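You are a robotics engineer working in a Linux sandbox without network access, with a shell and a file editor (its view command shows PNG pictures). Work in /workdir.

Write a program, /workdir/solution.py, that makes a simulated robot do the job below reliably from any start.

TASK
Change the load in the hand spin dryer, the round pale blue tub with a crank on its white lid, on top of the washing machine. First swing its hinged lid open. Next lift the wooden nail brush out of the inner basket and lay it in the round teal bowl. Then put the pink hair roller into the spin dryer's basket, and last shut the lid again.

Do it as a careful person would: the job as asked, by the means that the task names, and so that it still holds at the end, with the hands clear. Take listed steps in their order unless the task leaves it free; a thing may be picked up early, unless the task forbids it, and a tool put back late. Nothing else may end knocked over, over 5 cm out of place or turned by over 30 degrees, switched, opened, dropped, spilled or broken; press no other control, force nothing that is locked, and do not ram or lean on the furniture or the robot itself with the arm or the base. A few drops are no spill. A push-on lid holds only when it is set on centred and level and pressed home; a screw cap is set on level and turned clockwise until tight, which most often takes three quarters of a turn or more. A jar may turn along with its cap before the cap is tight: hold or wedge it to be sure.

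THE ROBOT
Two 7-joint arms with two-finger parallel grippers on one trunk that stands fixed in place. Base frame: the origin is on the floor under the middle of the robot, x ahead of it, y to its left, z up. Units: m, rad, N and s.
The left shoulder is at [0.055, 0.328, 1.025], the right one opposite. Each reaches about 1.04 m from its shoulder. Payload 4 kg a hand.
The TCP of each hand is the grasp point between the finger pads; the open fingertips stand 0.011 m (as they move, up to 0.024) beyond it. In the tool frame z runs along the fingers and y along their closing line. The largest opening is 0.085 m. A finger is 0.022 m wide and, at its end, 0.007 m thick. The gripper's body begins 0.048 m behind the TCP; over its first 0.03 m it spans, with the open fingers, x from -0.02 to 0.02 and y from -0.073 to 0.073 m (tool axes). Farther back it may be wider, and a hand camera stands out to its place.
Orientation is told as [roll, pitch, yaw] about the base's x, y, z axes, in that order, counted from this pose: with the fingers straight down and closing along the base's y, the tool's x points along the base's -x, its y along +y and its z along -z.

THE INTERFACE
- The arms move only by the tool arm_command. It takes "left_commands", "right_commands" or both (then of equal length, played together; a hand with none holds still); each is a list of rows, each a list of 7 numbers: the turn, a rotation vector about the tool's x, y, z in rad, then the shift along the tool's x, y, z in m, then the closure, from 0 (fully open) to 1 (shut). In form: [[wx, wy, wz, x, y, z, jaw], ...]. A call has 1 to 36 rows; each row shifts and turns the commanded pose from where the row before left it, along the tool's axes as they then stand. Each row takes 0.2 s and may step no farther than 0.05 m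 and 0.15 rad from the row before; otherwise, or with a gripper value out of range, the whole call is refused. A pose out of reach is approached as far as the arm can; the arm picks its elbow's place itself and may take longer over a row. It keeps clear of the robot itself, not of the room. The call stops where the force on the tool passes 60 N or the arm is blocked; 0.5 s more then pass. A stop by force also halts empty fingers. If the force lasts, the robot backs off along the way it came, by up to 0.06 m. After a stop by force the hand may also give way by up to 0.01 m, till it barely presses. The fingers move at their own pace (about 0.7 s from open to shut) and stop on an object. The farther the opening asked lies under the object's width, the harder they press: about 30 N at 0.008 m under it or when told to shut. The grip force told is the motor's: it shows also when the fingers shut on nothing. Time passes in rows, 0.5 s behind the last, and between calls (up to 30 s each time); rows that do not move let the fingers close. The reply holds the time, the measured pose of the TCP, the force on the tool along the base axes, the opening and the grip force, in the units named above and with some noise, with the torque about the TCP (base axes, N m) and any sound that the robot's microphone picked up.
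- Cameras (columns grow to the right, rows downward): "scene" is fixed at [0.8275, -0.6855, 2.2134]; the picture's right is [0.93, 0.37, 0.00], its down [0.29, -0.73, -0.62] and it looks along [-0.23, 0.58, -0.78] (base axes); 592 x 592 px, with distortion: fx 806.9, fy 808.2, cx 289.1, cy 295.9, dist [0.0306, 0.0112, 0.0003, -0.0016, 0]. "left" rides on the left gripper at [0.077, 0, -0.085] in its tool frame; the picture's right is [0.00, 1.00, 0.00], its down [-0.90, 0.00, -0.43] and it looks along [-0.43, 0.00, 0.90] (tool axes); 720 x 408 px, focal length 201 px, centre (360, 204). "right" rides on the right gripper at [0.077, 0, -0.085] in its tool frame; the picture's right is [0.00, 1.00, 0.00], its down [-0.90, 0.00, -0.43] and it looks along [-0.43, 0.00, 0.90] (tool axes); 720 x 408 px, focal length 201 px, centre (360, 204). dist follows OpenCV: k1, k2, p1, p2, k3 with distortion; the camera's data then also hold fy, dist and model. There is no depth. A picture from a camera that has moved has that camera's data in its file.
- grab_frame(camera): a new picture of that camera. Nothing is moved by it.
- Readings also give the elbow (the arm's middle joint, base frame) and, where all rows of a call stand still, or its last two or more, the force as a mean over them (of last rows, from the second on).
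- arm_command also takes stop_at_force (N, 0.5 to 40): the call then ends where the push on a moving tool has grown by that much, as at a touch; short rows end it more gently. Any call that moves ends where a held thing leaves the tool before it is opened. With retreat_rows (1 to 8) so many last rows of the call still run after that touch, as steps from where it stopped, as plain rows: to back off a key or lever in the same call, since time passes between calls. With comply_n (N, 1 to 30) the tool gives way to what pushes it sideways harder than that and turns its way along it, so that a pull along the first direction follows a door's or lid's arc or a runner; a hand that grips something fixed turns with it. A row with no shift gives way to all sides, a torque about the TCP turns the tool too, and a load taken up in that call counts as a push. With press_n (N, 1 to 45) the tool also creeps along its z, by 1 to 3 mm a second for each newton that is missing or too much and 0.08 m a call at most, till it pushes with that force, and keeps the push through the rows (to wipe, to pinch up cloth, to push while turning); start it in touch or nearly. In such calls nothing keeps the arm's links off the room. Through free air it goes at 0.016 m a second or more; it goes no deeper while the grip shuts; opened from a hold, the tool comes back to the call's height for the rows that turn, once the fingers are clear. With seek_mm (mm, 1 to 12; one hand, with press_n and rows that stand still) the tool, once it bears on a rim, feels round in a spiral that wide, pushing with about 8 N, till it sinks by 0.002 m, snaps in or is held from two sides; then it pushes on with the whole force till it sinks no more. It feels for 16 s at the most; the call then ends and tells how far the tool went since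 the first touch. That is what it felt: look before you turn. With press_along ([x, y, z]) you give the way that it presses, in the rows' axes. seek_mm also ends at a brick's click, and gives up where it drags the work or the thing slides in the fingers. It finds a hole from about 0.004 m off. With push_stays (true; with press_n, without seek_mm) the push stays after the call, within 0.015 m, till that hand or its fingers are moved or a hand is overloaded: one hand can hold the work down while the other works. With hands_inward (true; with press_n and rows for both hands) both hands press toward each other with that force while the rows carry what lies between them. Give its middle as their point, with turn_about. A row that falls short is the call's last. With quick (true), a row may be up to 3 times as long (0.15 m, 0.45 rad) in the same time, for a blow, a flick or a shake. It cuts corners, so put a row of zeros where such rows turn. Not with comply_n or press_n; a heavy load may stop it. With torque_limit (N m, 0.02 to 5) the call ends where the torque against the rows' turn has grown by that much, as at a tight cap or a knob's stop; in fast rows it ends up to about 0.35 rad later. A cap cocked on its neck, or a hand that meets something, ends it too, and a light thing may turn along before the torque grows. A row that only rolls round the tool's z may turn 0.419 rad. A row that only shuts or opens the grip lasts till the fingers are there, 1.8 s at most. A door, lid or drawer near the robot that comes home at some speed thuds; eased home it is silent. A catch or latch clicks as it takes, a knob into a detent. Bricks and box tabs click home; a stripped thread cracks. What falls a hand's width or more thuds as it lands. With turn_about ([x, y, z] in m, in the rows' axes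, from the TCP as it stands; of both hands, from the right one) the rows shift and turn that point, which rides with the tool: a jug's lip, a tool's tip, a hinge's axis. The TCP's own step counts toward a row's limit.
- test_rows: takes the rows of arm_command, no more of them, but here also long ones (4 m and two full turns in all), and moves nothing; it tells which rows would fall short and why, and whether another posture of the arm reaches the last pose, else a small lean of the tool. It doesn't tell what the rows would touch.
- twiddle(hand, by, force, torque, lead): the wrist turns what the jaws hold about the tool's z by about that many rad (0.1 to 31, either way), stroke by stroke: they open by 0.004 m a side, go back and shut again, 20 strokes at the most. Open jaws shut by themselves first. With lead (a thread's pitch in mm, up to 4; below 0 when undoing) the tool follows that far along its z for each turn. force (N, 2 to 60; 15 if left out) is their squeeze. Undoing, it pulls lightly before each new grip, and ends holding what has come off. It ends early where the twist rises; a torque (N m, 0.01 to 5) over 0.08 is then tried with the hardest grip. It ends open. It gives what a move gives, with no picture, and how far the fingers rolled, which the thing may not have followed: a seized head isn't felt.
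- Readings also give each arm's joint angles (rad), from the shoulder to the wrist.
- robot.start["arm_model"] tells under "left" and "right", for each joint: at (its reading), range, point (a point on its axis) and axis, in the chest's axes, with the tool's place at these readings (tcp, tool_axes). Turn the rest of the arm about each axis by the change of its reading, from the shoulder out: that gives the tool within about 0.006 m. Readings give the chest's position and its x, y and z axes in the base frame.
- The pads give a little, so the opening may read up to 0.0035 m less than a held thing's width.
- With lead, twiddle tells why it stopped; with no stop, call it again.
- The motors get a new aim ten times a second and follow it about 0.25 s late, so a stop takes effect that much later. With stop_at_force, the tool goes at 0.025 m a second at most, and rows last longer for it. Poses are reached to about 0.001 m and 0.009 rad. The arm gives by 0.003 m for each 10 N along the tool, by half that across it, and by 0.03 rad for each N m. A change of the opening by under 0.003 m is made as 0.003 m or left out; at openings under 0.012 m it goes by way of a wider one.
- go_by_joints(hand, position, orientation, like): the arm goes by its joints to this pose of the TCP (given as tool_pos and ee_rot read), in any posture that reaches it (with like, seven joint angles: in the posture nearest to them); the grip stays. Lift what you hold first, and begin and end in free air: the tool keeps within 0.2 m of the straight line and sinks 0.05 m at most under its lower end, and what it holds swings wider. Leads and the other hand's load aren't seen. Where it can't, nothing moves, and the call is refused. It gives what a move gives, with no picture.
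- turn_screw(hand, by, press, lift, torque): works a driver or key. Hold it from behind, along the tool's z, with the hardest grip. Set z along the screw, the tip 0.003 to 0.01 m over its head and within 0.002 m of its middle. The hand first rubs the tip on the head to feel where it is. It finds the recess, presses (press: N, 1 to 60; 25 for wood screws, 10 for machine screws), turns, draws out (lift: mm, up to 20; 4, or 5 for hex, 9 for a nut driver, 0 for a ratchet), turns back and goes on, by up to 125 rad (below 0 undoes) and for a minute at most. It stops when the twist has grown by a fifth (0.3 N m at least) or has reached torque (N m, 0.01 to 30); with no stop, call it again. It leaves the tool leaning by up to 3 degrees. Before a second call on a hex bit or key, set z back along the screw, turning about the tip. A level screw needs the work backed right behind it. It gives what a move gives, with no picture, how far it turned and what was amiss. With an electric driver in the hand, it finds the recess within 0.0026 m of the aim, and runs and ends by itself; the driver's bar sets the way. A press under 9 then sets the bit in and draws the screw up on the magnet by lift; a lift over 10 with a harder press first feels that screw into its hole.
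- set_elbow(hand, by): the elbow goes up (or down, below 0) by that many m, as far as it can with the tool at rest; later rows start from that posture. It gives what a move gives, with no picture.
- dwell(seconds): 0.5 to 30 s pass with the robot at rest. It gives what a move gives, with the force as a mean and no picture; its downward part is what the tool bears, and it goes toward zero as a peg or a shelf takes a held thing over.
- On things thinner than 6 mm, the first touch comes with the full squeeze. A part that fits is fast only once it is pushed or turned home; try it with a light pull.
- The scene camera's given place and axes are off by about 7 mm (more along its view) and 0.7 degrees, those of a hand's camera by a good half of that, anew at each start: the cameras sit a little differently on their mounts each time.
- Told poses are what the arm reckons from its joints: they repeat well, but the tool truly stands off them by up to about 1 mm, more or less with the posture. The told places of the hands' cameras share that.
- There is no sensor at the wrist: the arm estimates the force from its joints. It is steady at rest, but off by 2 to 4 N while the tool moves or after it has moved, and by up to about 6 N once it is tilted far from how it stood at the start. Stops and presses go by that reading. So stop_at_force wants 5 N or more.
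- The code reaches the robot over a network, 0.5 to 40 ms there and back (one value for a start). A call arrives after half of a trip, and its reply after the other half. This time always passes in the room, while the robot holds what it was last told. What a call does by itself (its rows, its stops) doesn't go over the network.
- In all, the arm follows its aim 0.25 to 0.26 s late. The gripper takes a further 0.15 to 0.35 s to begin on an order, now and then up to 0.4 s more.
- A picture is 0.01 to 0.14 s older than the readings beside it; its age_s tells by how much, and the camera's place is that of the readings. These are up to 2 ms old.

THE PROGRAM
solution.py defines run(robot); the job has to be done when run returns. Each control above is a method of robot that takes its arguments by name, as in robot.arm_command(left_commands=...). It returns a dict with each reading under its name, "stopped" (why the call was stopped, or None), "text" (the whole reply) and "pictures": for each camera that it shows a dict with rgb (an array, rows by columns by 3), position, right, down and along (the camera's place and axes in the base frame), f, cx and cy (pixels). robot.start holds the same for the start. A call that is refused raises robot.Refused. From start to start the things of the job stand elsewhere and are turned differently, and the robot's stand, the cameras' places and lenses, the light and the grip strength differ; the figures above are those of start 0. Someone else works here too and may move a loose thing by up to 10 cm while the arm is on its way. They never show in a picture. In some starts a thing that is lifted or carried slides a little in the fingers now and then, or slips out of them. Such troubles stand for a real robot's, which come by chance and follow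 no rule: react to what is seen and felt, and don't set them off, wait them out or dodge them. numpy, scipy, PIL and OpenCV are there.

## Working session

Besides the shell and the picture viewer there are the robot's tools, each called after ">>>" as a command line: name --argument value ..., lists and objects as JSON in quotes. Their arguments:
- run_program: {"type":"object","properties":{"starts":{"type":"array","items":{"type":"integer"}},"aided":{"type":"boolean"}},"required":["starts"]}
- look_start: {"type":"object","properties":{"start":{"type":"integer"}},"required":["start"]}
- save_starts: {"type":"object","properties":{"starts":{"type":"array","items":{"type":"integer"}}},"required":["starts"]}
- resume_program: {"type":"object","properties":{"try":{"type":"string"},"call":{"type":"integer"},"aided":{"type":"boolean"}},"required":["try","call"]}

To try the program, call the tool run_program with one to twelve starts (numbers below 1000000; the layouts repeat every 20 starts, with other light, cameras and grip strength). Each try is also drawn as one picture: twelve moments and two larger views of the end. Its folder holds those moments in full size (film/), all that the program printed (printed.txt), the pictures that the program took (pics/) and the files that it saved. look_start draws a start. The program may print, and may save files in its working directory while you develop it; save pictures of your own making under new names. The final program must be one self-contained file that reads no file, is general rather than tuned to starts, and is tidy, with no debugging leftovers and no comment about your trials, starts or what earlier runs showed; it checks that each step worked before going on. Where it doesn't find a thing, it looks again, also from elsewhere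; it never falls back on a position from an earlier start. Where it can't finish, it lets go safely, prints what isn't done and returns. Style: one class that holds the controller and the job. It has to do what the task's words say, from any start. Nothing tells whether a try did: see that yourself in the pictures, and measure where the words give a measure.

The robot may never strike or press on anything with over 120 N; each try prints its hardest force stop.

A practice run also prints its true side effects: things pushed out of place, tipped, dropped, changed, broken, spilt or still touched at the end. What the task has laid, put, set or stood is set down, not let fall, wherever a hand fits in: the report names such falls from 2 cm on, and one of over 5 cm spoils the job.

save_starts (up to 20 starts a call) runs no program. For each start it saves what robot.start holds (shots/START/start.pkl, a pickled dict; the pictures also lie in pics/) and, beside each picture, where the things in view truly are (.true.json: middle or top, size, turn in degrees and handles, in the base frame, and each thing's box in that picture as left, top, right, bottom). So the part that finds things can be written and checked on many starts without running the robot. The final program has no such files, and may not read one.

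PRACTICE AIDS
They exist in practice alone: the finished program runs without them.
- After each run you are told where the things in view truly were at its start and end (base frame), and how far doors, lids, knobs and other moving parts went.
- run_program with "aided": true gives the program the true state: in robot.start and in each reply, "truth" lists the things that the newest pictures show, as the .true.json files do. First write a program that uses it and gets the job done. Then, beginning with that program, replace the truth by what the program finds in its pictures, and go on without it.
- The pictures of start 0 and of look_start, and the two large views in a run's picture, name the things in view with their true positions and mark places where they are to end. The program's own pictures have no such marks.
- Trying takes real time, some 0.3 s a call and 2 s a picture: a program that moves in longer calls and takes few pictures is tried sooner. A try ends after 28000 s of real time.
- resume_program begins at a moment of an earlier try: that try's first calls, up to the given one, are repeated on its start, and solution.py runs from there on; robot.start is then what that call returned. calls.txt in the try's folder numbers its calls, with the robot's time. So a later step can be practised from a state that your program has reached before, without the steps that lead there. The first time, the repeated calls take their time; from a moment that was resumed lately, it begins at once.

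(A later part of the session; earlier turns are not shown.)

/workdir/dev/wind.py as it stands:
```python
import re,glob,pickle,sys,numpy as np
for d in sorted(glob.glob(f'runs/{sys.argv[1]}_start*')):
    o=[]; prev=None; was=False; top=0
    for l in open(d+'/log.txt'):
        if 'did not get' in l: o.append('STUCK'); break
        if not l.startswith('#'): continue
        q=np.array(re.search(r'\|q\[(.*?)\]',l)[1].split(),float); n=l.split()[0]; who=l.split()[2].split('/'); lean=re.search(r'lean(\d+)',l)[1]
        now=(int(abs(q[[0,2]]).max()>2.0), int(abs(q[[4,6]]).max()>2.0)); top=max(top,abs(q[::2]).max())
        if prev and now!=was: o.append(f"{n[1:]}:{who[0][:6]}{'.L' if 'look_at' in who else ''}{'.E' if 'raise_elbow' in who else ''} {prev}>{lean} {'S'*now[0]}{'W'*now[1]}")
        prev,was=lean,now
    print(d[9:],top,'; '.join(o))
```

```bash
cd /workdir && grep -h "^#" runs/037_start216/log.txt | grep "lid\|withdraw\|calib" | sed 's/ e\[.*| D/ D/; s/ [NRB]\[.*//' | cut -c1-190
```

```text
#2 9.7 calibrate_camera/travel n11 p[0.55  0.647 1.225] lean35 F[2. 0. 0.] w0.0852 g0.0 |q[-0.4  0.2  0.2  1.2 -0.1  1.1  0.1] D[0.577 0.723 0.852] -0.0
#4 11.3 calibrate_camera n5 p[0.578 0.647 1.225] lean44 F[1. 0. 0.] w0.0852 g0.0 |q[-0.2  0.2  0.3  1.3  0.3  0.9 -0.7] D[0.577 0.723 0.852] -0.0
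#6 13.8 calibrate_camera n9 p[0.573 0.648 1.226] lean46 F[1. 1. 1.] w0.0852 g0.1 |q[-0.9  0.3 -0.1  1.3 -0.6  1.   0.8] D[0.577 0.723 0.852] -0.0
#8 16.4 open_lid/find_dryer/look_at/travel n7 p[0.516 0.75  1.166] lean40 F[ 1. -0.  1.] w0.0852 g0.2 |q[-0.6  0.3  0.2  1.4 -0.1  0.8  0.1] D[0.577 0.723 0.852] -0.0
#10 18.0 open_lid/find_dryer/look_at/travel n5 p[0.437 0.678 1.1  ] lean43 F[ 1. -1.  1.] w0.0852 g0.1 |q[-0.6  0.   0.2  1.9 -0.   0.4  0. ] D[0.577 0.723 0.852] -0.0
#12 21.6 open_lid/find_dryer/look_at/travel n5 p[0.522 0.675 1.167] lean41 F[ 0. -0. -0.] w0.0852 g0.1 |q[-0.5  0.2  0.1  1.5  0.1  0.7 -0.2] D[0.577 0.723 0.852] -0.0
#14 23.5 open_lid/find_dryer/look_at/travel n6 p[0.441 0.604 1.099] lean43 F[ 1. -0.  0.] w0.0852 g0.0 |q[-0.5 -0.1  0.1  2.   0.3  0.4 -0.4] D[0.577 0.723 0.852] -0.0
#16 26.8 open_lid/set_jaws n1 p[0.442 0.604 1.099] lean43 F[ 1. -0.  0.] w0.0 g23.0 |q[-0.5 -0.1  0.1  2.   0.3  0.4 -0.4] D[0.577 0.723 0.852] -0.0
#17 32.0 open_lid/travel/mind_posture/travel n22 p[0.761 0.356 1.438] lean90 F[1. 2. 1.] w0.0 g22.3 |q[ 0.   0.2  0.1  1.4  1.1 -0.  -1.2] D[0.577 0.723 0.852] -0.0
#18 36.0 open_lid/travel/mind_posture/take_posture  p[0.723 0.354 1.586] lean119 F[2. 2. 2.] w0.0 g23.0 |q[-0.   0.2  0.   1.4  0.  -0.5 -0. ] D[0.577 0.723 0.852] -0.0
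#19 42.9 open_lid/travel n31 p[0.454 0.579 1.008] lean75 F[-1. -0. -1.] w0.0 g22.8 |q[ 0.1  0.5 -0.1  2.4 -1.3 -1.3  0.3] D[0.577 0.723 0.852] -0.0
#21 45.9 open_lid n11 p[0.47  0.617 1.01 ] lean75 F[ 0. -1. -2.] w0.0 g22.8 |q[-0.   0.5  0.   2.3 -1.2 -1.2  0.3] D[0.577 0.723 0.852] -0.0
#22 53.1 open_lid n33 p[0.609 0.753 1.253] lean104 F[ 0.  1. -0.] w0.0 g22.8 |q[-0.5  0.4  0.1  2.  -0.1 -1.   0. ] D[0.577 0.723 0.852] 77.3
#23 56.5 open_lid n7 p[0.66  0.795 1.26 ] lean105 F[-1. -0.  0.] w0.0 g23.0 |q[-0.5  0.6  0.1  1.7 -0.1 -0.9 -0. ] D[0.577 0.723 0.852] 94.0
#24 58.2 open_lid n6 p[0.558 0.707 1.224] lean105 F[1. 2. 1.] w0.0 g22.5 |q[-0.5  0.4  0.1  2.2 -0.1 -1.3  0. ] D[0.577 0.723 0.852] 94.0
#25 59.9 open_lid/find_dryer/look_at/set_jaws n1 p[0.558 0.707 1.224] lean105 F[ 1.  1. -0.] w0.0852 g0.1 |q[-0.5  0.4  0.1  2.2 -0.1 -1.3  0. ] D[0.577 0.723 0.852] 94.0
#26 60.9 open_lid/find_dryer/look_at/travel n2 p[0.528 0.682 1.208] lean96 F[0. 1. 0.] w0.0852 g0.1 |q[-0.5  0.2  0.1  2.3 -0.1 -1.1  0.1] D[0.577 0.723 0.852] 94.0
#28 62.5 open_lid/find_dryer/look_at/travel n5 p[0.486 0.646 1.1  ] lean68 F[0. 0. 1.] w0.0852 g0.0 |q[-0.4  0.1  0.1  2.3 -0.3 -0.5  0.2] D[0.577 0.723 0.852] 94.0
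#94 177.4 shut_lid/find_dryer/look_at/travel/mind_posture/travel n21 p[0.761 0.354 1.437] lean90 F[2. 2. 2.] w0.0852 g0.0 |q[-0.   0.2  0.   1.4  0.3  0.  -0.3] D[0.577 0.723 0.852] 94.0
#95 179.6 shut_lid/find_dryer/look_at/travel/mind_posture/take_posture  p[0.723 0.354 1.586] lean118 F[2. 3. 0.] w0.0852 g0.0 |q[ 0.   0.2  0.1  1.4  0.  -0.5 -0. ] D[0.577 0.723 0.852] 94.0
#96 184.6 shut_lid/find_dryer/look_at/travel n22 p[0.537 0.69  1.212] lean96 F[ 0.  0. -0.] w0.0852 g0.1 |q[-0.3  0.2  0.3  2.3 -0.1 -1.  -0. ] D[0.577 0.723 0.852] 94.0
#98 186.6 shut_lid/find_dryer/look_at/travel n6 p[0.484 0.644 1.104] lean69 F[2. 1. 0.] w0.0852 g0.2 |q[-0.3  0.1  0.3  2.3 -0.3 -0.5  0.2] D[0.577 0.723 0.852] 94.0
#100 189.6 shut_lid/reach_for_tab/set_jaws n1 p[0.484 0.644 1.104] lean69 F[2. 1. 0.] w0.0725 g0.1 |q[-0.3  0.1  0.3  2.3 -0.3 -0.5  0.2] D[0.577 0.723 0.852] 94.0
#101 191.7 shut_lid/reach_for_tab/travel n8 p[0.579 0.727 1.244] lean105 F[ 1.  1. -0.] w0.0725 g0.1 |q[-0.4  0.4  0.3  2.1 -0.1 -1.2 -0.1] D[0.577 0.723 0.852] 94.0
#103 193.4 shut_lid/reach_for_tab n4 p[0.645 0.782 1.267] lean105 F[ 2.  2. -0.] w0.0725 g0.1 |q[-0.4  0.5  0.3  1.8 -0.  -1.  -0.1] D[0.577 0.723 0.852] 94.0
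#104 195.9 shut_lid/stroke_lid/pinch_tab n10 p[0.682 0.813 1.281] lean105 F[1. 2. 0.] w0.0725 g0.1 |q[-0.4  0.6  0.3  1.6 -0.1 -0.8 -0.1] D[0.577 0.723 0.852] 94.0
#105 197.5 shut_lid/stroke_lid/pinch_tab/set_jaws n1 p[0.682 0.813 1.281] lean105 F[1. 2. 0.] w0.0499 g17.6 |q[-0.4  0.6  0.3  1.6 -0.1 -0.8 -0.1] D[0.577 0.723 0.853] 94.0
#106 200.2 shut_lid/stroke_lid n11 p[0.603 0.746 1.27 ] lean106 F[2. 1. 3.] w0.0497 g18.0 |q[-0.4  0.4  0.3  2.  -0.1 -1.1 -0.1] D[0.577 0.723 0.852] 70.8
#107 201.4 shut_lid/stroke_lid/set_jaws n1 p[0.604 0.748 1.269] lean105 F[1. 2. 1.] w0.0725 g0.0 |q[-0.4  0.4  0.3  2.  -0.1 -1.  -0.1] D[0.577 0.723 0.852] 70.8
#108 202.1 shut_lid/stroke_lid/pinch_tab n1 p[0.603 0.748 1.27 ] lean105 F[2. 2. 0.] w0.0725 g0.1 |q[-0.4  0.4  0.3  2.  -0.1 -1.  -0.1] D[0.577 0.723 0.852] 70.8
#109 203.9 shut_lid/stroke_lid/pinch_tab/set_jaws n1 p[0.603 0.746 1.27 ] lean105 F[ 3. -0.  1.] w0.0497 g18.4 |q[-0.4  0.4  0.3  2.  -0.1 -1.  -0.1] D[0.577 0.723 0.852] 70.6
#110 206.7 shut_lid/stroke_lid n11 p[0.534 0.688 1.219] lean105 F[ 2. -1.  1.] w0.0499 g17.8 |q[-0.4  0.4  0.3  2.3 -0.1 -1.4 -0.1] D[0.576 0.724 0.852] 46.5
#111 208.0 shut_lid/stroke_lid/set_jaws n1 p[0.534 0.689 1.219] lean105 F[1. 1. 0.] w0.0725 g0.1 |q[-0.4  0.4  0.3  2.3 -0.1 -1.3 -0.1] D[0.576 0.724 0.852] 46.5
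#112 209.1 shut_lid n3 p[0.482 0.645 1.2  ] lean105 F[1. 1. 1.] w0.0725 g0.1 |q[-0.4  0.3  0.3  2.5 -0.1 -1.5 -0.1] D[0.576 0.724 0.852] 46.5
#113 210.4 shut_lid/find_dryer/look_at/set_jaws n1 p[0.483 0.645 1.2  ] lean105 F[1. 2. 0.] w0.0852 g0.0 |q[-0.4  0.3  0.3  2.5 -0.1 -1.5 -0.1] D[0.576 0.724 0.852] 46.5
#114 212.6 shut_lid/find_dryer/look_at/travel n8 p[0.428 0.663 1.199] lean87 F[2. 2. 2.] w0.0852 g0.1 |q[-0.9  0.   0.3  2.4  0.9 -1.  -0.6] D[0.576 0.724 0.852] 46.5
#116 214.7 shut_lid/find_dryer/look_at/travel n5 p[0.485 0.647 1.103] lean69 F[0. 1. 1.] w0.0852 g0.0 |q[-0.6  0.1  0.   2.3 -0.2 -0.5  0.2] D[0.576 0.724 0.852] 46.5
#118 217.7 shut_lid/reach_for_tab/set_jaws n1 p[0.485 0.648 1.103] lean69 F[0. 0. 1.] w0.0725 g0.0 |q[-0.6  0.1  0.   2.3 -0.2 -0.5  0.2] D[0.576 0.724 0.852] 46.5
#119 222.5 shut_lid/reach_for_tab/travel/mind_posture/travel n21 p[0.763 0.359 1.437] lean90 F[1. 4. 2.] w0.0725 g0.1 |q[-0.   0.2  0.   1.4 -0.9  0.   0.9] D[0.576 0.724 0.852] 46.5
#120 225.8 shut_lid/reach_for_tab/travel/mind_posture/take_posture  p[0.644 0.351 1.196] lean39 F[2. 0. 2.] w0.0725 g0.0 |q[-0.   0.2  0.   1.4 -0.   0.9  0. ] D[0.576 0.724 0.852] 46.5
#121 229.4 shut_lid/reach_for_tab/travel n15 p[0.509 0.667 1.277] lean35 F[ 1. -1. -0.] w0.0725 g0.2 |q[-0.4  0.2  0.3  1.1 -0.1  1.3  0. ] D[0.576 0.724 0.852] 46.5
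#123 230.5 shut_lid/reach_for_tab n1 p[0.512 0.67  1.269] lean35 F[ 1. -0.  1.] w0.0725 g0.1 |q[-0.4  0.2  0.3  1.1 -0.1  1.2 -0. ] D[0.576 0.724 0.852] 46.5
#124 233.2 shut_lid/stroke_lid/pinch_tab n11 p[0.534 0.688 1.227] lean35 F[1. 0. 0.] w0.0725 g0.1 |q[-0.4  0.3  0.3  1.2 -0.1  1.1  0. ] D[0.576 0.724 0.852] 46.5
#125 235.1 shut_lid/stroke_lid/pinch_tab/set_jaws n1 p[0.534 0.688 1.227] lean35 F[ 2. -1.  0.] w0.0499 g18.4 |q[-0.4  0.3  0.3  1.2 -0.1  1.1  0. ] D[0.576 0.723 0.853] 46.3
#126 239.2 shut_lid/stroke_lid n18 p[0.47  0.635 1.067] lean35 F[3. 3. 2.] w0.0499 g18.3 |q[-0.3  0.1  0.3  1.9  0.   0.6 -0.1] D[0.574 0.721 0.852] 4.4
#127 243.8 shut_lid/stroke_lid n29 p[0.469 0.634 1.047] lean35 F[2. 1. 1.] w0.0499 g18.0 |q[-0.3  0.1  0.3  1.9 -0.   0.5 -0.1] D[0.573 0.721 0.852] -0.0
#128 245.1 shut_lid/stroke_lid/set_jaws n1 p[0.469 0.634 1.047] lean35 F[1. 1. 1.] w0.0715 g0.0 |q[-0.3  0.1  0.3  1.9  0.   0.5 -0.1] D[0.573 0.721 0.852] -0.0
#129 246.2 shut_lid n3 p[0.438 0.608 1.105] lean35 F[2. 1. 0.] w0.0715 g0.0 |q[-0.3 -0.   0.3  1.9  0.1  0.7 -0.2] D[0.573 0.721 0.852] -0.0
#130 247.4 shut_lid/find_dryer/look_at/set_jaws n1 p[0.438 0.608 1.105] lean35 F[2. 1. 0.] w0.0852 g0.1 |q[-0.3 -0.   0.3  1.9  0.1  0.7 -0.2] D[0.573 0.721 0.852] -0.0
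#131 249.1 shut_lid/find_dryer/look_at/travel n5 p[0.52  0.676 1.165] lean40 F[ 0. -0.  1.] w0.0852 g0.1 |q[-0.3  0.2  0.3  1.6 -0.   0.7 -0. ] D[0.573 0.721 0.852] -0.0
#133 251.0 shut_lid/find_dryer/look_at/travel n6 p[0.437 0.607 1.101] lean44 F[ 1. -1. -0.] w0.0852 g0.1 |q[-0.3 -0.1  0.3  2.1  0.3  0.4 -0.3] D[0.573 0.721 0.852] -0.0
#135 254.9 withdraw/travel n7 p[0.45  0.503 1.225] lean35 F[ 2. -0.  0.] w0.0852 g0.0 |q[-0.2 -0.2  0.2  1.6  0.1  1.1 -0.1] D[0.573 0.721 0.852] -0.0
```

>>> run_program --starts '[30,31,32,33,34,35,37,38,39,96]' --aided true

```text
start 30: the program ran to its end; ended at 327 s after 172 calls; force stops 0; side effects: none; picture: runs/038_start30/film.png
truly, at the start (base frame, m): hand spin dryer lid middle [0.822, 0.208, 1.027], turned to -0.0 degrees (shut 0.0, open 100.0); mixing bowl middle [0.614, -0.061, 0.879], turned -3.0 degrees; hair roller middle [0.63, 0.107, 0.881], turned 116.0 degrees; tumble dryer water tank middle [0.591, -0.374, 0.767], slid to 0.0 (shut 0.0, open 0.2); face cloth middle [0.689, -0.428, 0.854], its own corners [[0.628, -0.536, 0.852], [0.632, -0.535, 0.858], [0.646, -0.316, 0.857], [0.641, -0.316, 0.852]], 53% lying open; tumble dryer program dial middle [0.499, -0.553, 0.775], turned to -0.0 degrees (shut 0.0, open 315.0); spin dryer crank middle [0.787, 0.21, 1.051], turned to 0.0 degrees (shut 0.0, open 360.0)
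truly, at the end (base frame, m): hand spin dryer lid middle [0.823, 0.208, 1.027], turned to -0.0 degrees (shut 0.0, open 100.0); nail brush middle [0.612, -0.064, 0.872], turned -35.0 degrees; mixing bowl middle [0.614, -0.061, 0.879], turned -3.0 degrees; spin dryer crank middle [0.788, 0.21, 1.051], turned to 0.0 degrees (shut 0.0, open 360.0); tumble dryer water tank middle [0.591, -0.374, 0.767], slid to 0.0 (shut 0.0, open 0.2); face cloth middle [0.689, -0.428, 0.854], its own corners [[0.628, -0.536, 0.852], [0.632, -0.535, 0.858], [0.646, -0.316, 0.857], [0.641, -0.316, 0.852]], 53% lying open; tumble dryer program dial middle [0.499, -0.553, 0.775], turned to -0.0 degrees (shut 0.0, open 315.0)
truly, parts that move: hand spin dryer lid turns from 0 (shut) to 100 (open) degrees: -0 at the start, -0 to 94.4 on the way, -0 at the end; tumble dryer water tank slides from 0 (shut) to 200 (open) mm: 0 at the start, 0 to 0 on the way, 0 at the end; tumble dryer program dial turns from 0 (shut) to 315 (open) degrees: -0 at the start, -0 to -0 on the way, -0 at the end; spin dryer crank turns from 0 (shut) to 360 (open) degrees: 0 at the start, 0 to 0 on the way, 0 at the end; washing machine program dial turns from 0 (shut) to 315 (open) degrees: -0 at the start, -0 to -0 on the way, -0 at the end; washing machine soap drawer slides from 0 (shut) to 200 (open) mm: 0 at the start, 0 to 0 on the way, 0 at the end; spin dryer basket turns from 0 (shut) to 360 (open) degrees: -0 at the start, -0 to 0.3 on the way, 0.3 at the end; spin dryer basket turns from 0 (shut) to 360 (open) degrees: -0 at the start, -0 to 0.1 on the way, 0.1 at the end
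Trying again: the nail brush slipped out of the fingers.
Trying again: the nail brush slipped out of the fingers.

start 31: the program ran to its end; ended at 265 s after 134 calls; force stops 0; side effects: none; picture: runs/038_start31/film.png
truly, at the start (base frame, m): hand spin dryer lid middle [0.744, 0.125, 1.02], turned to -0.0 degrees (shut 0.0, open 100.0); mixing bowl middle [0.558, -0.16, 0.873], turned 1.0 degrees; hair roller middle [0.574, 0.067, 0.874], turned -15.0 degrees; spin dryer crank middle [0.709, 0.124, 1.045], turned to 0.0 degrees (shut 0.0, open 360.0); face cloth middle [0.659, -0.43, 0.848], its own corners [[0.607, -0.542, 0.846], [0.611, -0.542, 0.852], [0.607, -0.322, 0.851], [0.603, -0.322, 0.845]], 53% lying open; tumble dryer water tank middle [0.557, -0.384, 0.761], slid to 0.0 (shut 0.0, open 0.2); washing machine soap drawer middle [0.57, 0.244, 0.762], slid to 0.0 (shut 0.0, open 0.2); laundry capsule middle [0.671, -0.177, 0.856], turned -89.0 degrees; tumble dryer program dial middle [0.479, -0.569, 0.769], turned to -0.0 degrees (shut 0.0, open 315.0)
truly, at the end (base frame, m): hand spin dryer lid middle [0.74, 0.128, 1.02], turned to -0.0 degrees (shut 0.0, open 100.0); nail brush middle [0.557, -0.159, 0.862], turned -44.0 degrees; mixing bowl middle [0.558, -0.16, 0.873], turned 1.0 degrees; spin dryer crank middle [0.705, 0.128, 1.045], turned to -0.0 degrees (shut 0.0, open 360.0); face cloth middle [0.659, -0.43, 0.848], its own corners [[0.607, -0.542, 0.846], [0.611, -0.542, 0.852], [0.607, -0.322, 0.851], [0.603, -0.322, 0.845]], 53% lying open; tumble dryer water tank middle [0.557, -0.384, 0.761], slid to 0.0 (shut 0.0, open 0.2); hand spin dryer middle [0.74, 0.128, 0.927], turned -90.0 degrees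; laundry capsule middle [0.671, -0.177, 0.856], turned -89.0 degrees; tumble dryer program dial middle [0.479, -0.569, 0.769], turned to -0.0 degrees (shut 0.0, open 315.0)
truly, parts that move: hand spin dryer lid turns from 0 (shut) to 100 (open) degrees: -0 at the start, -0 to 93.8 on the way, -0 at the end; spin dryer crank turns from 0 (shut) to 360 (open) degrees: 0 at the start, 0 to 0 on the way, -0 at the end; tumble dryer water tank slides from 0 (shut) to 200 (open) mm: 0 at the start, 0 to 0 on the way, 0 at the end; washing machine soap drawer slides from 0 (shut) to 200 (open) mm: 0 at the start, 0 to 0 on the way, 0 at the end; tumble dryer program dial turns from 0 (shut) to 315 (open) degrees: -0 at the start, -0 to -0 on the way, -0 at the end; washing machine program dial turns from 0 (shut) to 315 (open) degrees: -0 at the start, -0 to -0 on the way, -0 at the end; spin dryer basket turns from 0 (shut) to 360 (open) degrees: -0 at the start, -0 to 0.6 on the way, 0.6 at the end; spin dryer basket turns from 0 (shut) to 360 (open) degrees: -0 at the start, -0 to 0.4 on the way, 0.4 at the end

start 32: the program ran to its end; ended at 263 s after 134 calls; force stops 0; side effects: none; picture: runs/038_start32/film.png
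truly, at the start (base frame, m): hand spin dryer lid middle [0.781, 0.279, 1.025], turned to -0.0 degrees (shut 0.0, open 100.0); mixing bowl middle [0.595, -0.005, 0.877], turned 1.0 degrees; hair roller middle [0.615, 0.188, 0.878], turned 67.0 degrees; spin dryer crank middle [0.747, 0.279, 1.049], turned to 0.0 degrees (shut 0.0, open 360.0); tumble dryer water tank middle [0.596, -0.38, 0.765], slid to 0.0 (shut 0.0, open 0.2); face cloth middle [0.699, -0.426, 0.852], its own corners [[0.645, -0.538, 0.85], [0.65, -0.538, 0.856], [0.647, -0.318, 0.855], [0.642, -0.318, 0.849]], 53% lying open; washing machine soap drawer middle [0.611, 0.248, 0.766], slid to 0.0 (shut 0.0, open 0.2); tumble dryer program dial middle [0.518, -0.565, 0.773], turned to -0.0 degrees (shut 0.0, open 315.0)
truly, at the end (base frame, m): hand spin dryer lid middle [0.775, 0.281, 1.025], turned to -0.0 degrees (shut 0.0, open 100.0); nail brush middle [0.593, -0.003, 0.866], turned -31.0 degrees; mixing bowl middle [0.595, -0.005, 0.877], turned 1.0 degrees; spin dryer crank middle [0.741, 0.28, 1.049], turned to -0.0 degrees (shut 0.0, open 360.0); tumble dryer water tank middle [0.596, -0.38, 0.765], slid to 0.0 (shut 0.0, open 0.2); face cloth middle [0.699, -0.426, 0.852], its own corners [[0.645, -0.538, 0.85], [0.65, -0.538, 0.856], [0.647, -0.318, 0.855], [0.642, -0.318, 0.849]], 53% lying open; hand spin dryer middle [0.776, 0.281, 0.932], turned -89.0 degrees; tumble dryer program dial middle [0.518, -0.565, 0.773], turned to -0.0 degrees (shut 0.0, open 315.0)
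truly, parts that move: hand spin dryer lid turns from 0 (shut) to 100 (open) degrees: -0 at the start, -0 to 93.9 on the way, -0 at the end; spin dryer crank turns from 0 (shut) to 360 (open) degrees: 0 at the start, 0 to 0 on the way, -0 at the end; tumble dryer water tank slides from 0 (shut) to 200 (open) mm: 0 at the start, 0 to 0 on the way, 0 at the end; washing machine soap drawer slides from 0 (shut) to 200 (open) mm: 0 at the start, 0 to 0 on the way, 0 at the end; tumble dryer program dial turns from 0 (shut) to 315 (open) degrees: -0 at the start, -0 to -0 on the way, -0 at the end; washing machine program dial turns from 0 (shut) to 315 (open) degrees: -0 at the start, -0 to -0 on the way, -0 at the end; spin dryer basket turns from 0 (shut) to 360 (open) degrees: -0 at the start, -0.1 to 0.1 on the way, 0.1 at the end; spin dryer basket turns from 0 (shut) to 360 (open) degrees: -0 at the start, -0 to -0 on the way, -0 at the end

start 33: the program ran to its end; ended at 266 s after 134 calls; force stops 0; side effects: none; picture: runs/038_start33/film.png
truly, at the start (base frame, m): hand spin dryer lid middle [0.863, 0.091, 1.036], turned to -0.0 degrees (shut 0.0, open 100.0); mixing bowl middle [0.637, -0.106, 0.888], turned 173.0 degrees; hair roller middle [0.533, -0.099, 0.89], turned -17.0 degrees; face cloth middle [0.623, -0.467, 0.864], its own corners [[0.556, -0.572, 0.861], [0.561, -0.572, 0.868], [0.585, -0.354, 0.867], [0.581, -0.353, 0.861]], 53% lying open; tumble dryer water tank middle [0.527, -0.409, 0.776], slid to 0.0 (shut 0.0, open 0.2); washing machine start button middle [0.492, -0.218, 0.768], slid to -0.0 (shut 0.0, open 0.002); tumble dryer program dial middle [0.427, -0.583, 0.784], turned to -0.0 degrees (shut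 0.0, open 315.0); washing machine power button middle [0.503, -0.113, 0.768], slid to -0.0 (shut 0.0, open 0.002); washing machine soap drawer middle [0.619, 0.212, 0.778], slid to 0.0 (shut 0.0, open 0.2)
truly, at the end (base frame, m): hand spin dryer lid middle [0.86, 0.091, 1.036], turned to -0.0 degrees (shut 0.0, open 100.0); nail brush middle [0.637, -0.104, 0.877], turned -97.0 degrees; mixing bowl middle [0.637, -0.106, 0.888], turned 173.0 degrees; face cloth middle [0.623, -0.467, 0.864], its own corners [[0.556, -0.572, 0.861], [0.561, -0.572, 0.868], [0.585, -0.354, 0.867], [0.581, -0.353, 0.861]], 53% lying open; tumble dryer water tank middle [0.527, -0.409, 0.776], slid to 0.0 (shut 0.0, open 0.2); spin dryer crank middle [0.826, 0.095, 1.06], turned to 0.0 degrees (shut 0.0, open 360.0); tumble dryer program dial middle [0.427, -0.583, 0.784], turned to -0.0 degrees (shut 0.0, open 315.0)
truly, parts that move: hand spin dryer lid turns from 0 (shut) to 100 (open) degrees: -0 at the start, -0 to 94.2 on the way, -0 at the end; tumble dryer water tank slides from 0 (shut) to 200 (open) mm: 0 at the start, 0 to 0 on the way, 0 at the end; washing machine start button slides from 0 (shut) to 2 (open) mm: -0 at the start, -0 to -0 on the way, -0 at the end; tumble dryer program dial turns from 0 (shut) to 315 (open) degrees: -0 at the start, -0 to -0 on the way, -0 at the end; washing machine power button slides from 0 (shut) to 2 (open) mm: -0 at the start, -0 to -0 on the way, -0 at the end; washing machine soap drawer slides from 0 (shut) to 200 (open) mm: 0 at the start, 0 to 0 on the way, 0 at the end; spin dryer crank turns from 0 (shut) to 360 (open) degrees: 0 at the start, 0 to 0 on the way, 0 at the end; washing machine program dial turns from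 0 (shut) to 315 (open) degrees: -0 at the start, -0 to -0 on the way, -0 at the end

start 34: the program ran to its end; ended at 261 s after 134 calls; force stops 0; side effects: none; picture: runs/038_start34/film.png
truly, at the start (base frame, m): hand spin dryer lid middle [0.768, 0.239, 1.021], turned to -0.0 degrees (shut 0.0, open 100.0); mixing bowl middle [0.588, -0.049, 0.873], turned 2.0 degrees; hair roller middle [0.597, 0.147, 0.875], turned 44.0 degrees; spin dryer crank middle [0.734, 0.238, 1.045], turned to 0.0 degrees (shut 0.0, open 360.0); tumble dryer water tank middle [0.596, -0.395, 0.761], slid to 0.0 (shut 0.0, open 0.2); washing machine soap drawer middle [0.598, 0.233, 0.763], slid to 0.0 (shut 0.0, open 0.2); face cloth middle [0.699, -0.439, 0.849], its own corners [[0.648, -0.553, 0.846], [0.653, -0.552, 0.853], [0.645, -0.332, 0.852], [0.641, -0.333, 0.846]], 53% lying open
truly, at the end (base frame, m): hand spin dryer lid middle [0.764, 0.24, 1.021], turned to -0.0 degrees (shut 0.0, open 100.0); nail brush middle [0.587, -0.046, 0.862], turned -35.0 degrees; mixing bowl middle [0.588, -0.049, 0.873], turned 2.0 degrees; spin dryer crank middle [0.73, 0.238, 1.045], turned to -0.0 degrees (shut 0.0, open 360.0); tumble dryer water tank middle [0.596, -0.395, 0.761], slid to 0.0 (shut 0.0, open 0.2); hand spin dryer middle [0.765, 0.24, 0.928], turned -86.0 degrees; face cloth middle [0.699, -0.439, 0.849], its own corners [[0.648, -0.553, 0.846], [0.653, -0.552, 0.853], [0.645, -0.332, 0.852], [0.641, -0.333, 0.846]], 53% lying open
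truly, parts that move: hand spin dryer lid turns from 0 (shut) to 100 (open) degrees: -0 at the start, -0 to 94.3 on the way, -0 at the end; spin dryer crank turns from 0 (shut) to 360 (open) degrees: 0 at the start, 0 to 0 on the way, -0 at the end; tumble dryer water tank slides from 0 (shut) to 200 (open) mm: 0 at the start, 0 to 0 on the way, 0 at the end; washing machine soap drawer slides from 0 (shut) to 200 (open) mm: 0 at the start, 0 to 0 on the way, 0 at the end; washing machine program dial turns from 0 (shut) to 315 (open) degrees: -0 at the start, -0 to -0 on the way, -0 at the end; spin dryer basket turns from 0 (shut) to 360 (open) degrees: -0 at the start, -0.7 to -0 on the way, -0.7 at the end; spin dryer basket turns from 0 (shut) to 360 (open) degrees: -0 at the start, -0.4 to -0 on the way, -0.4 at the end; washing machine power button slides from 0 (shut) to 2 (open) mm: -0 at the start, -0 to -0 on the way, -0 at the end

start 35: the program ran to its end; ended at 276 s after 135 calls; force stops 0; side effects: none; picture: runs/038_start35/film.png
truly, at the start (base frame, m): hand spin dryer lid middle [0.798, 0.312, 1.037], turned to -0.0 degrees (shut 0.0, open 100.0); mixing bowl middle [0.623, 0.021, 0.889], turned 3.0 degrees; hair roller middle [0.57, 0.301, 0.891], turned -145.0 degrees; spin dryer crank middle [0.764, 0.31, 1.061], turned to 0.0 degrees (shut 0.0, open 360.0); tumble dryer program dial middle [0.564, -0.495, 0.785], turned to -0.0 degrees (shut 0.0, open 315.0); washing machine soap drawer middle [0.627, 0.32, 0.778], slid to 0.0 (shut 0.0, open 0.2); washing machine program dial middle [0.546, 0.135, 0.785], turned to -0.0 degrees (shut 0.0, open 315.0); tumble dryer water tank middle [0.636, -0.307, 0.777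], slid to 0.0 (shut 0.0, open 0.2)
truly, at the end (base frame, m): hand spin dryer lid middle [0.795, 0.311, 1.037], turned to -0.0 degrees (shut 0.0, open 100.0); nail brush middle [0.622, 0.022, 0.878], turned -29.0 degrees; mixing bowl middle [0.623, 0.021, 0.889], turned 3.0 degrees; spin dryer crank middle [0.76, 0.309, 1.061], turned to 0.0 degrees (shut 0.0, open 360.0); tumble dryer program dial middle [0.564, -0.495, 0.785], turned to -0.0 degrees (shut 0.0, open 315.0); tumble dryer water tank middle [0.636, -0.307, 0.777], slid to 0.0 (shut 0.0, open 0.2)
truly, parts that move: hand spin dryer lid turns from 0 (shut) to 100 (open) degrees: -0 at the start, -0 to 94.1 on the way, -0 at the end; spin dryer crank turns from 0 (shut) to 360 (open) degrees: 0 at the start, 0 to 0 on the way, 0 at the end; tumble dryer program dial turns from 0 (shut) to 315 (open) degrees: -0 at the start, -0 to -0 on the way, -0 at the end; washing machine soap drawer slides from 0 (shut) to 200 (open) mm: 0 at the start, 0 to 0 on the way, 0 at the end; washing machine program dial turns from 0 (shut) to 315 (open) degrees: -0 at the start, -0 to -0 on the way, -0 at the end; tumble dryer water tank slides from 0 (shut) to 200 (open) mm: 0 at the start, 0 to 0 on the way, 0 at the end; spin dryer basket turns from 0 (shut) to 360 (open) degrees: -0 at the start, -0 to 0.9 on the way, 0.9 at the end; spin dryer basket turns from 0 (shut) to 360 (open) degrees: -0 at the start, -0 to 0.8 on the way, 0.8 at the end

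start 37: the program ran to its end; ended at 256 s after 131 calls; force stops 0; side effects: none; picture: runs/038_start37/film.png
truly, at the start (base frame, m): hand spin dryer lid middle [0.76, 0.326, 1.028], turned to -0.0 degrees (shut 0.0, open 100.0); mixing bowl middle [0.588, -0.046, 0.88], turned -83.0 degrees; hair roller middle [0.562, 0.18, 0.882], turned -107.0 degrees; spin dryer crank middle [0.725, 0.324, 1.052], turned to 0.0 degrees (shut 0.0, open 360.0); tumble dryer program dial middle [0.532, -0.485, 0.776], turned to -0.0 degrees (shut 0.0, open 315.0); washing machine soap drawer middle [0.588, 0.331, 0.769], slid to 0.0 (shut 0.0, open 0.2); washing machine program dial middle [0.509, 0.145, 0.776], turned to -0.0 degrees (shut 0.0, open 315.0); tumble dryer water tank middle [0.602, -0.297, 0.768], slid to 0.0 (shut 0.0, open 0.2); face cloth middle [0.706, -0.338, 0.855], its own corners [[0.658, -0.453, 0.853], [0.662, -0.452, 0.86], [0.65, -0.233, 0.859], [0.645, -0.233, 0.853]], 53% lying open; hand spin dryer middle [0.76, 0.326, 0.935], turned -86.0 degrees
truly, at the end (base frame, m): hand spin dryer lid middle [0.754, 0.325, 1.028], turned to -0.0 degrees (shut 0.0, open 100.0); nail brush middle [0.588, -0.044, 0.869], turned -33.0 degrees; mixing bowl middle [0.588, -0.046, 0.88], turned -83.0 degrees; spin dryer crank middle [0.719, 0.323, 1.052], turned to -0.0 degrees (shut 0.0, open 360.0); tumble dryer program dial middle [0.532, -0.485, 0.776], turned to -0.0 degrees (shut 0.0, open 315.0); tumble dryer water tank middle [0.602, -0.297, 0.768], slid to 0.0 (shut 0.0, open 0.2); face cloth middle [0.706, -0.338, 0.855], its own corners [[0.658, -0.453, 0.853], [0.662, -0.452, 0.86], [0.65, -0.233, 0.859], [0.645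, -0.233, 0.853]], 53% lying open; hand spin dryer middle [0.754, 0.325, 0.935], turned -86.0 degrees; laundry capsule middle [0.695, 0.081, 0.864], turned -86.0 degrees
truly, parts that move: hand spin dryer lid turns from 0 (shut) to 100 (open) degrees: -0 at the start, -0 to 94.8 on the way, -0 at the end; spin dryer crank turns from 0 (shut) to 360 (open) degrees: 0 at the start, 0 to 0 on the way, -0 at the end; tumble dryer program dial turns from 0 (shut) to 315 (open) degrees: -0 at the start, -0 to -0 on the way, -0 at the end; washing machine soap drawer slides from 0 (shut) to 200 (open) mm: 0 at the start, 0 to 0 on the way, 0 at the end; washing machine program dial turns from 0 (shut) to 315 (open) degrees: -0 at the start, -0 to -0 on the way, -0 at the end; tumble dryer water tank slides from 0 (shut) to 200 (open) mm: 0 at the start, 0 to 0 on the way, 0 at the end; spin dryer basket turns from 0 (shut) to 360 (open) degrees: -0 at the start, -0 to 0.5 on the way, 0.5 at the end; spin dryer basket turns from 0 (shut) to 360 (open) degrees: -0 at the start, -0 to 0.3 on the way, 0.3 at the end

start 38: the program ran to its end; ended at 257 s after 134 calls; force stops 0; side effects: none; picture: runs/038_start38/film.png
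truly, at the start (base frame, m): hand spin dryer lid middle [0.783, 0.164, 1.036], turned to -0.0 degrees (shut 0.0, open 100.0); mixing bowl middle [0.593, -0.118, 0.888], turned 1.0 degrees; hair roller middle [0.58, 0.137, 0.889], turned -91.0 degrees; tumble dryer program dial middle [0.507, -0.517, 0.784], turned to -0.0 degrees (shut 0.0, open 315.0); tumble dryer water tank middle [0.588, -0.333, 0.776], slid to 0.0 (shut 0.0, open 0.2); face cloth middle [0.689, -0.381, 0.863], its own corners [[0.635, -0.492, 0.861], [0.639, -0.492, 0.867], [0.639, -0.272, 0.866], [0.635, -0.272, 0.86]], 53% lying open; spin dryer crank middle [0.748, 0.164, 1.06], turned to 0.0 degrees (shut 0.0, open 360.0); washing machine soap drawer middle [0.611, 0.294, 0.777], slid to 0.0 (shut 0.0, open 0.2); washing machine program dial middle [0.521, 0.113, 0.784], turned to -0.0 degrees (shut 0.0, open 315.0)
truly, at the end (base frame, m): hand spin dryer lid middle [0.781, 0.166, 1.036], turned to -0.0 degrees (shut 0.0, open 100.0); nail brush middle [0.594, -0.116, 0.877], turned -39.0 degrees; mixing bowl middle [0.593, -0.118, 0.888], turned 1.0 degrees; spin dryer crank middle [0.746, 0.165, 1.06], turned to -0.0 degrees (shut 0.0, open 360.0); tumble dryer program dial middle [0.507, -0.517, 0.784], turned to -0.0 degrees (shut 0.0, open 315.0); tumble dryer water tank middle [0.588, -0.333, 0.776], slid to 0.0 (shut 0.0, open 0.2); face cloth middle [0.689, -0.381, 0.863], its own corners [[0.635, -0.492, 0.861], [0.639, -0.492, 0.867], [0.639, -0.272, 0.866], [0.635, -0.272, 0.86]], 53% lying open; hand spin dryer middle [0.781, 0.166, 0.943], turned -88.0 degrees
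truly, parts that move: hand spin dryer lid turns from 0 (shut) to 100 (open) degrees: -0 at the start, -0 to 93.7 on the way, -0 at the end; tumble dryer program dial turns from 0 (shut) to 315 (open) degrees: -0 at the start, -0 to -0 on the way, -0 at the end; tumble dryer water tank slides from 0 (shut) to 200 (open) mm: 0 at the start, 0 to 0 on the way, 0 at the end; spin dryer crank turns from 0 (shut) to 360 (open) degrees: 0 at the start, 0 to 0 on the way, -0 at the end; washing machine soap drawer slides from 0 (shut) to 200 (open) mm: 0 at the start, 0 to 0 on the way, 0 at the end; washing machine program dial turns from 0 (shut) to 315 (open) degrees: -0 at the start, -0 to -0 on the way, -0 at the end; spin dryer basket turns from 0 (shut) to 360 (open) degrees: -0 at the start, -0 to -0 on the way, -0 at the end; spin dryer basket turns from 0 (shut) to 360 (open) degrees: -0 at the start, -0 to 0.2 on the way, 0.2 at the end

start 39: the program ran to its end; ended at 292 s after 149 calls; force stops 0; side effects: none; picture: runs/038_start39/film.png
truly, at the start (base frame, m): hand spin dryer lid middle [0.767, 0.204, 1.022], turned to -0.0 degrees (shut 0.0, open 100.0); mixing bowl middle [0.581, -0.081, 0.874], turned 1.0 degrees; hair roller middle [0.554, 0.166, 0.876], turned 167.0 degrees; spin dryer crank middle [0.733, 0.203, 1.047], turned to 0.0 degrees (shut 0.0, open 360.0); tumble dryer water tank middle [0.582, -0.401, 0.763], slid to 0.0 (shut 0.0, open 0.2); face cloth middle [0.684, -0.447, 0.85], its own corners [[0.631, -0.56, 0.847], [0.635, -0.559, 0.854], [0.632, -0.339, 0.853], [0.628, -0.34, 0.847]], 53% lying open; washing machine soap drawer middle [0.596, 0.226, 0.764], slid to 0.0 (shut 0.0, open 0.2)
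truly, at the end (base frame, m): hand spin dryer lid middle [0.764, 0.205, 1.022], turned to -0.0 degrees (shut 0.0, open 100.0); nail brush middle [0.58, -0.079, 0.864], turned -38.0 degrees; mixing bowl middle [0.581, -0.081, 0.874], turned 1.0 degrees; spin dryer crank middle [0.729, 0.204, 1.047], turned to -0.0 degrees (shut 0.0, open 360.0); tumble dryer water tank middle [0.582, -0.401, 0.763], slid to 0.0 (shut 0.0, open 0.2); face cloth middle [0.684, -0.447, 0.85], its own corners [[0.631, -0.56, 0.847], [0.635, -0.559, 0.854], [0.632, -0.339, 0.853], [0.628, -0.34, 0.847]], 53% lying open; hand spin dryer middle [0.764, 0.205, 0.929], turned -90.0 degrees
truly, parts that move: hand spin dryer lid turns from 0 (shut) to 100 (open) degrees: -0 at the start, -0 to 94.3 on the way, -0 at the end; spin dryer crank turns from 0 (shut) to 360 (open) degrees: 0 at the start, 0 to 0 on the way, -0 at the end; tumble dryer water tank slides from 0 (shut) to 200 (open) mm: 0 at the start, 0 to 0 on the way, 0 at the end; washing machine soap drawer slides from 0 (shut) to 200 (open) mm: 0 at the start, 0 to 0 on the way, 0 at the end; washing machine program dial turns from 0 (shut) to 315 (open) degrees: -0 at the start, -0 to -0 on the way, -0 at the end; spin dryer basket turns from 0 (shut) to 360 (open) degrees: -0 at the start, -0.7 to -0 on the way, -0.5 at the end; spin dryer basket turns from 0 (shut) to 360 (open) degrees: -0 at the start, -0.7 to -0 on the way, -0.6 at the end; washing machine power button slides from 0 (shut) to 2 (open) mm: -0 at the start, -0 to -0 on the way, -0 at the end
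Trying again: the nail brush has moved.

start 96: the program ran to its end; ended at 308 s after 155 calls; force stops 0; side effects: none; picture: runs/038_start96/film.png
truly, at the start (base frame, m): hand spin dryer lid middle [0.575, 0.722, 1.029], turned to -0.0 degrees (shut 0.0, open 100.0); mixing bowl middle [0.496, 0.442, 0.881], turned 107.0 degrees; hair roller middle [0.596, 0.527, 0.883], turned 48.0 degrees; washing machine soap drawer middle [0.311, 0.621, 0.771], slid to 0.0 (shut 0.0, open 0.2); spin dryer crank middle [0.548, 0.699, 1.054], turned to 0.0 degrees (shut 0.0, open 360.0)
truly, at the end (base frame, m): hand spin dryer lid middle [0.57, 0.719, 1.029], turned to -0.0 degrees (shut 0.0, open 100.0); nail brush middle [0.494, 0.441, 0.871], turned 14.0 degrees; mixing bowl middle [0.496, 0.442, 0.881], turned 107.0 degrees; spin dryer crank middle [0.544, 0.697, 1.054], turned to 0.0 degrees (shut 0.0, open 360.0); lid middle [0.824, 0.58, 1.118], turned -49.0 degrees; hand spin dryer middle [0.57, 0.719, 0.936], turned -49.0 degrees; laundry capsule middle [0.669, 0.487, 0.865], turned -49.0 degrees; laundry capsule middle [0.704, 0.517, 0.865], turned -49.0 degrees; laundry capsule tub middle [0.706, 0.479, 0.876], turned -49.0 degrees; laundry capsule middle [0.708, 0.441, 0.865], turned -49.0 degrees
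truly, parts that move: hand spin dryer lid turns from 0 (shut) to 100 (open) degrees: -0 at the start, -0 to 94.3 on the way, -0 at the end; washing machine soap drawer slides from 0 (shut) to 200 (open) mm: 0 at the start, 0 to 0 on the way, 0 at the end; spin dryer crank turns from 0 (shut) to 360 (open) degrees: 0 at the start, 0 to 0 on the way, 0 at the end; washing machine program dial turns from 0 (shut) to 315 (open) degrees: -0 at the start, -0 to -0 on the way, -0 at the end; washing machine power button slides from 0 (shut) to 2 (open) mm: -0 at the start, -0 to -0 on the way, -0 at the end; washing machine start button slides from 0 (shut) to 2 (open) mm: -0 at the start, -0 to -0 on the way, -0 at the end; spin dryer basket turns from 0 (shut) to 360 (open) degrees: -0 at the start, -1.3 to -0 on the way, -1.3 at the end; spin dryer basket turns from 0 (shut) to 360 (open) degrees: -0 at the start, -1.1 to -0 on the way, -1.1 at the end
Trying again: the spin dryer has moved.
```

```bash
cd /workdir && python dev/rep.py 038 | cut -c1-220; python dev/wind.py 038 | tail -12
```

```text
038_start30 t326.5 ez1.20 q2>0.2 elb0 F5 D2 B0 | 8.1 1.7 6.1 1.2 1.7 | 1.2 0.9 0.2 | 2.8 3.1 4.7 | gaps[13, 8, 8, 29]
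      #43 88.5 pick_up/rise/shift n14 STOP stopped in row 7 (left hand): the held thing left the tool; the commanded  LEFT
      #62 118.9 pick_up/rise/shift n14 STOP stopped in row 5 (left hand): the held thing left the tool; the commanded  LEFT
038_start31 t264.9 ez1.24 q2>0.2 elb0 F7 D5 B0 | 3.1 1.1 3.2 1.2 2.0 | 0.7 0.8 3.2 | 0.9 1.2 3.2 | gaps[18, 19]
038_start32 t263.1 ez1.26 q2>0.1 elb0 F6 D5 B0 | 2.4 1.5 3.1 0.5 2.9 | 0.8 0.6 2.3 | 1.9 1.0 2.3 | gaps[18, 14]
038_start33 t266.3 ez1.20 q2>0.2 elb0 F10 D3 B0 | 1.3 0.8 1.9 0.4 1.4 | 0.6 0.4 1.0 | 0.6 0.8 1.5 | gaps[4, 21]
038_start34 t260.8 ez1.27 q2>0.1 elb0 F5 D4 B0 | 1.8 1.6 2.0 0.7 2.3 | 0.3 0.4 2.0 | 1.1 0.4 2.5 | gaps[18, 22]
038_start35 t275.7 ez1.24 q2>0.2 elb1 F6 D3 B0 | 1.4 1.3 2.2 0.5 1.3 | 0.5 0.9 1.7 | 1.0 1.0 2.2 | gaps[17, 30]
038_start37 t255.9 ez1.29 q2>0.0 elb1 F5 D6 B1 | 2.1 0.5 3.2 0.5 2.3 | 1.6 0.5 0.9 | 0.4 1.2 1.4 | gaps[18, 30]
038_start38 t257.0 ez1.20 q2>0.2 elb0 F6 D3 B0 | 2.7 1.4 3.4 0.9 0.9 | 2.2 1.2 1.0 | 1.2 1.3 1.4 | gaps[15, 18]
038_start39 t291.6 ez1.22 q2>0.1 elb0 F5 D3 B0 | 1.4 0.7 3.4 0.8 1.5 | 1.4 0.1 2.9 | 0.7 0.7 2.9 | gaps[17, 10, 23]
038_start96 t308.2 ez1.33 q2>-0.2 elb1 F6 D5 B0 | 3.4 0.8 2.7 0.7 2.6 | 0.9 0.8 1.1 | 1.8 1.1 1.1 | gaps[18, 10]
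start30 1.6 
start31 1.7 
start32 1.8 
start33 1.6 
start34 1.8 
start35 2.0 
start37 2.1 65:find_l 15>45 W; 68:pick_u 45>12 
start38 1.7 
start39 2.0 
start96 2.2 83:look_d 15>45 W; 86:find_l 45>15 
```

```bash
cd /workdir && grep -h "find_dryer (.err\|fit_dryer\|drift.*dryer_moved\|calibrate_camera \[" runs/038_start30/log.txt | cut -c1-150; echo; grep -h "find_dryer (.err\|drift.*dryer_moved\|Trying\|calibrate_camera \[" runs/038_start96/log.txt | cut -c1-150;  grep -h "shut_lid/stroke" runs/038_start30/log.txt | sed 's/ |q.*| D/ D/; s/ [NRB]\[.*\]//' | cut -c1-190
```

```text
  = calibrate_camera [-5.39 -0.8  -2.58 -0.19 -0.45  0.15]
  ~ fit_dryer open_lid/find_dryer (array([ 0.8251,  0.2069,  0.8475, -0.0537, -0.0021]), np.float64(0.69))
  ~ fit_dryer open_lid/find_dryer (array([ 0.8251,  0.2068,  0.8473, -0.0547, -0.0014]), np.float64(0.69))
  = find_dryer ('err', array([ 0.9, -1.5, -1.7, -0.2, -0.1]))
  ~ drift open_lid/dryer_moved (array([0., 0.]), array([0.66, 0.66]))
  ~ fit_dryer open_lid/find_dryer (array([ 0.827 ,  0.2093,  0.8488, -0.0704,  1.6392]), np.float64(0.58))
  ~ fit_dryer open_lid/find_dryer (array([ 0.8265,  0.2057,  0.8493, -0.0485,  1.636 ]), np.float64(0.58))
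  = find_dryer ('err', array([ 2.9,  1.1, -0.2, -1.2, -0.5]))
  ~ drift set_down/descend/dryer_moved (array([-4.,  0.]), array([0.4 , 0.48]))
  ~ drift set_down/descend/dryer_moved (array([0., 0.]), array([0.42, 0.42]))
  ~ drift set_down/descend/dryer_moved (array([0., 0.]), array([0.27, 0.27]))
  ~ fit_dryer shut_lid/find_dryer (array([ 0.8222,  0.2068,  0.8508, -0.0557,  1.6857]), np.float64(0.59))
  ~ fit_dryer shut_lid/find_dryer (array([ 0.8231,  0.2067,  0.8505, -0.0552,  1.6778]), np.float64(0.6))
  = find_dryer ('err', array([-1. , -1.5,  1.5, -0.3,  1.7]))
  ~ drift shut_lid/reach_for_tab/dryer_moved (array([0., 0.]), array([0.37, 0.37]))
  ~ fit_dryer shut_lid/find_dryer (array([ 0.8313,  0.2064,  0.8429, -0.0636,  0.7849]), np.float64(0.56))
  ~ fit_dryer shut_lid/find_dryer (array([ 0.8314,  0.2064,  0.8428, -0.0633,  0.7854]), np.float64(0.56))
  = find_dryer ('err', array([ 8.1, -1.7, -6.1, -0.4, -0.7]))
  ~ drift shut_lid/reach_for_tab/dryer_moved (array([0., 0.]), array([0.46, 0.46]))
  ~ fit_dryer shut_lid/find_dryer (array([ 0.8263,  0.2067,  0.8485, -0.0642, -0.0054]), np.float64(0.69))
  ~ fit_dryer shut_lid/find_dryer (array([ 0.8264,  0.2067,  0.8488, -0.0646, -0.0067]), np.float64(0.69))
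  = find_dryer ('err', array([ 1.1, -1. , -0.5, -0.1, -0.3]))

  = calibrate_camera [ 2.46  2.01 -3.57  0.08 -0.02 -0.07]
  = find_dryer ('err', array([-3.4, -0.8,  1.6,  0.5, -2.6]))
  ~ drift open_lid/dryer_moved (array([ 8., 16.]), array([0.38, 0.5 ]))
Trying again: the spin dryer has moved.
  = find_dryer ('err', array([-2.1,  0.1, -1.5,  0.4, -0.1]))
  ~ drift open_lid/dryer_moved (array([0., 4.]), array([0.53, 0.62]))
  = find_dryer ('err', array([-3.2, -0.1,  1.1,  0.1,  1.5]))
  ~ drift set_down/descend/dryer_moved (array([0., 0.]), array([0.5, 0.5]))
  ~ drift set_down/descend/dryer_moved (array([0., 0.]), array([0.4, 0.4]))
  ~ drift set_down/descend/dryer_moved (array([0., 0.]), array([0.27, 0.27]))
  = find_dryer ('err', array([-3. ,  0.4,  0.6,  0.1,  1.6]))
  ~ drift shut_lid/reach_for_tab/dryer_moved (array([0., 0.]), array([0.32, 0.32]))
  = find_dryer ('err', array([-2.4, -0.3, -2.7,  0.5,  0.6]))
  ~ drift shut_lid/reach_for_tab/dryer_moved (array([0., 0.]), array([0.54, 0.54]))
  = find_dryer ('err', array([-1.3,  0.4, -1.9,  0.7,  0.1]))
#137 247.6 shut_lid/stroke_lid/pinch_tab n11 p[0.969 0.199 1.277] lean105 F[-0. -1.  1.] w0.072 g0.0 D[0.824 0.208 0.849] 94.4 
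#138 249.4 shut_lid/stroke_lid/pinch_tab/set_jaws n1 p[0.969 0.199 1.278] lean105 F[-1. -1.  1.] w0.0496 g23.8 D[0.824 0.208 0.849] 94.4 
#139 252.9 shut_lid/stroke_lid n11 p[0.863 0.205 1.267] lean105 F[3. 2. 0.] w0.0496 g23.3 D[0.824 0.208 0.849] 70.3 
#140 254.9 shut_lid/stroke_lid/set_jaws n1 p[0.863 0.205 1.268] lean105 F[ 2. -2.  0.] w0.0725 g0.1 D[0.824 0.208 0.849] 70.3 
#141 255.6 shut_lid/stroke_lid/pinch_tab n1 p[0.861 0.204 1.269] lean105 F[ 2. -1.  0.] w0.0725 g0.1 D[0.824 0.208 0.849] 70.3 
#142 257.4 shut_lid/stroke_lid/pinch_tab/set_jaws n1 p[0.861 0.205 1.269] lean105 F[ 2. -0.  0.] w0.0496 g23.2 D[0.824 0.208 0.849] 70.3 
#143 260.9 shut_lid/stroke_lid n11 p[0.769 0.21  1.216] lean105 F[ 4.  1. -0.] w0.0496 g22.6 D[0.824 0.208 0.849] 45.5 
#144 263.0 shut_lid/stroke_lid/set_jaws n1 p[0.768 0.21  1.216] lean105 F[0. 0. 2.] w0.072 g0.0 D[0.823 0.208 0.849] 45.7 
#157 285.7 shut_lid/stroke_lid/pinch_tab n10 p[0.771 0.21  1.214] lean35 F[1. 1. 0.] w0.072 g0.1 D[0.823 0.208 0.849] 45.7 
#158 287.5 shut_lid/stroke_lid/pinch_tab/set_jaws n1 p[0.77  0.21  1.215] lean35 F[-2.  0.  3.] w0.0499 g23.5 D[0.823 0.208 0.849] 45.6 
#159 291.4 shut_lid/stroke_lid n17 p[0.695 0.215 1.058] lean36 F[3. 0. 2.] w0.0499 g24.5 D[0.826 0.208 0.849] 2.9 
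#160 295.2 shut_lid/stroke_lid n27 p[0.692 0.216 1.046] lean35 F[1. 0. 2.] w0.0499 g23.6 D[0.825 0.208 0.849] -0.0 STOP stopped in row 16 (left hand): the force on the tool changed by as muc
#161 296.5 shut_lid/stroke_lid/set_jaws n1 p[0.692 0.215 1.046] lean35 F[ 1.  1. -0.] w0.0727 g0.0 D[0.825 0.208 0.849] -0.0 
```

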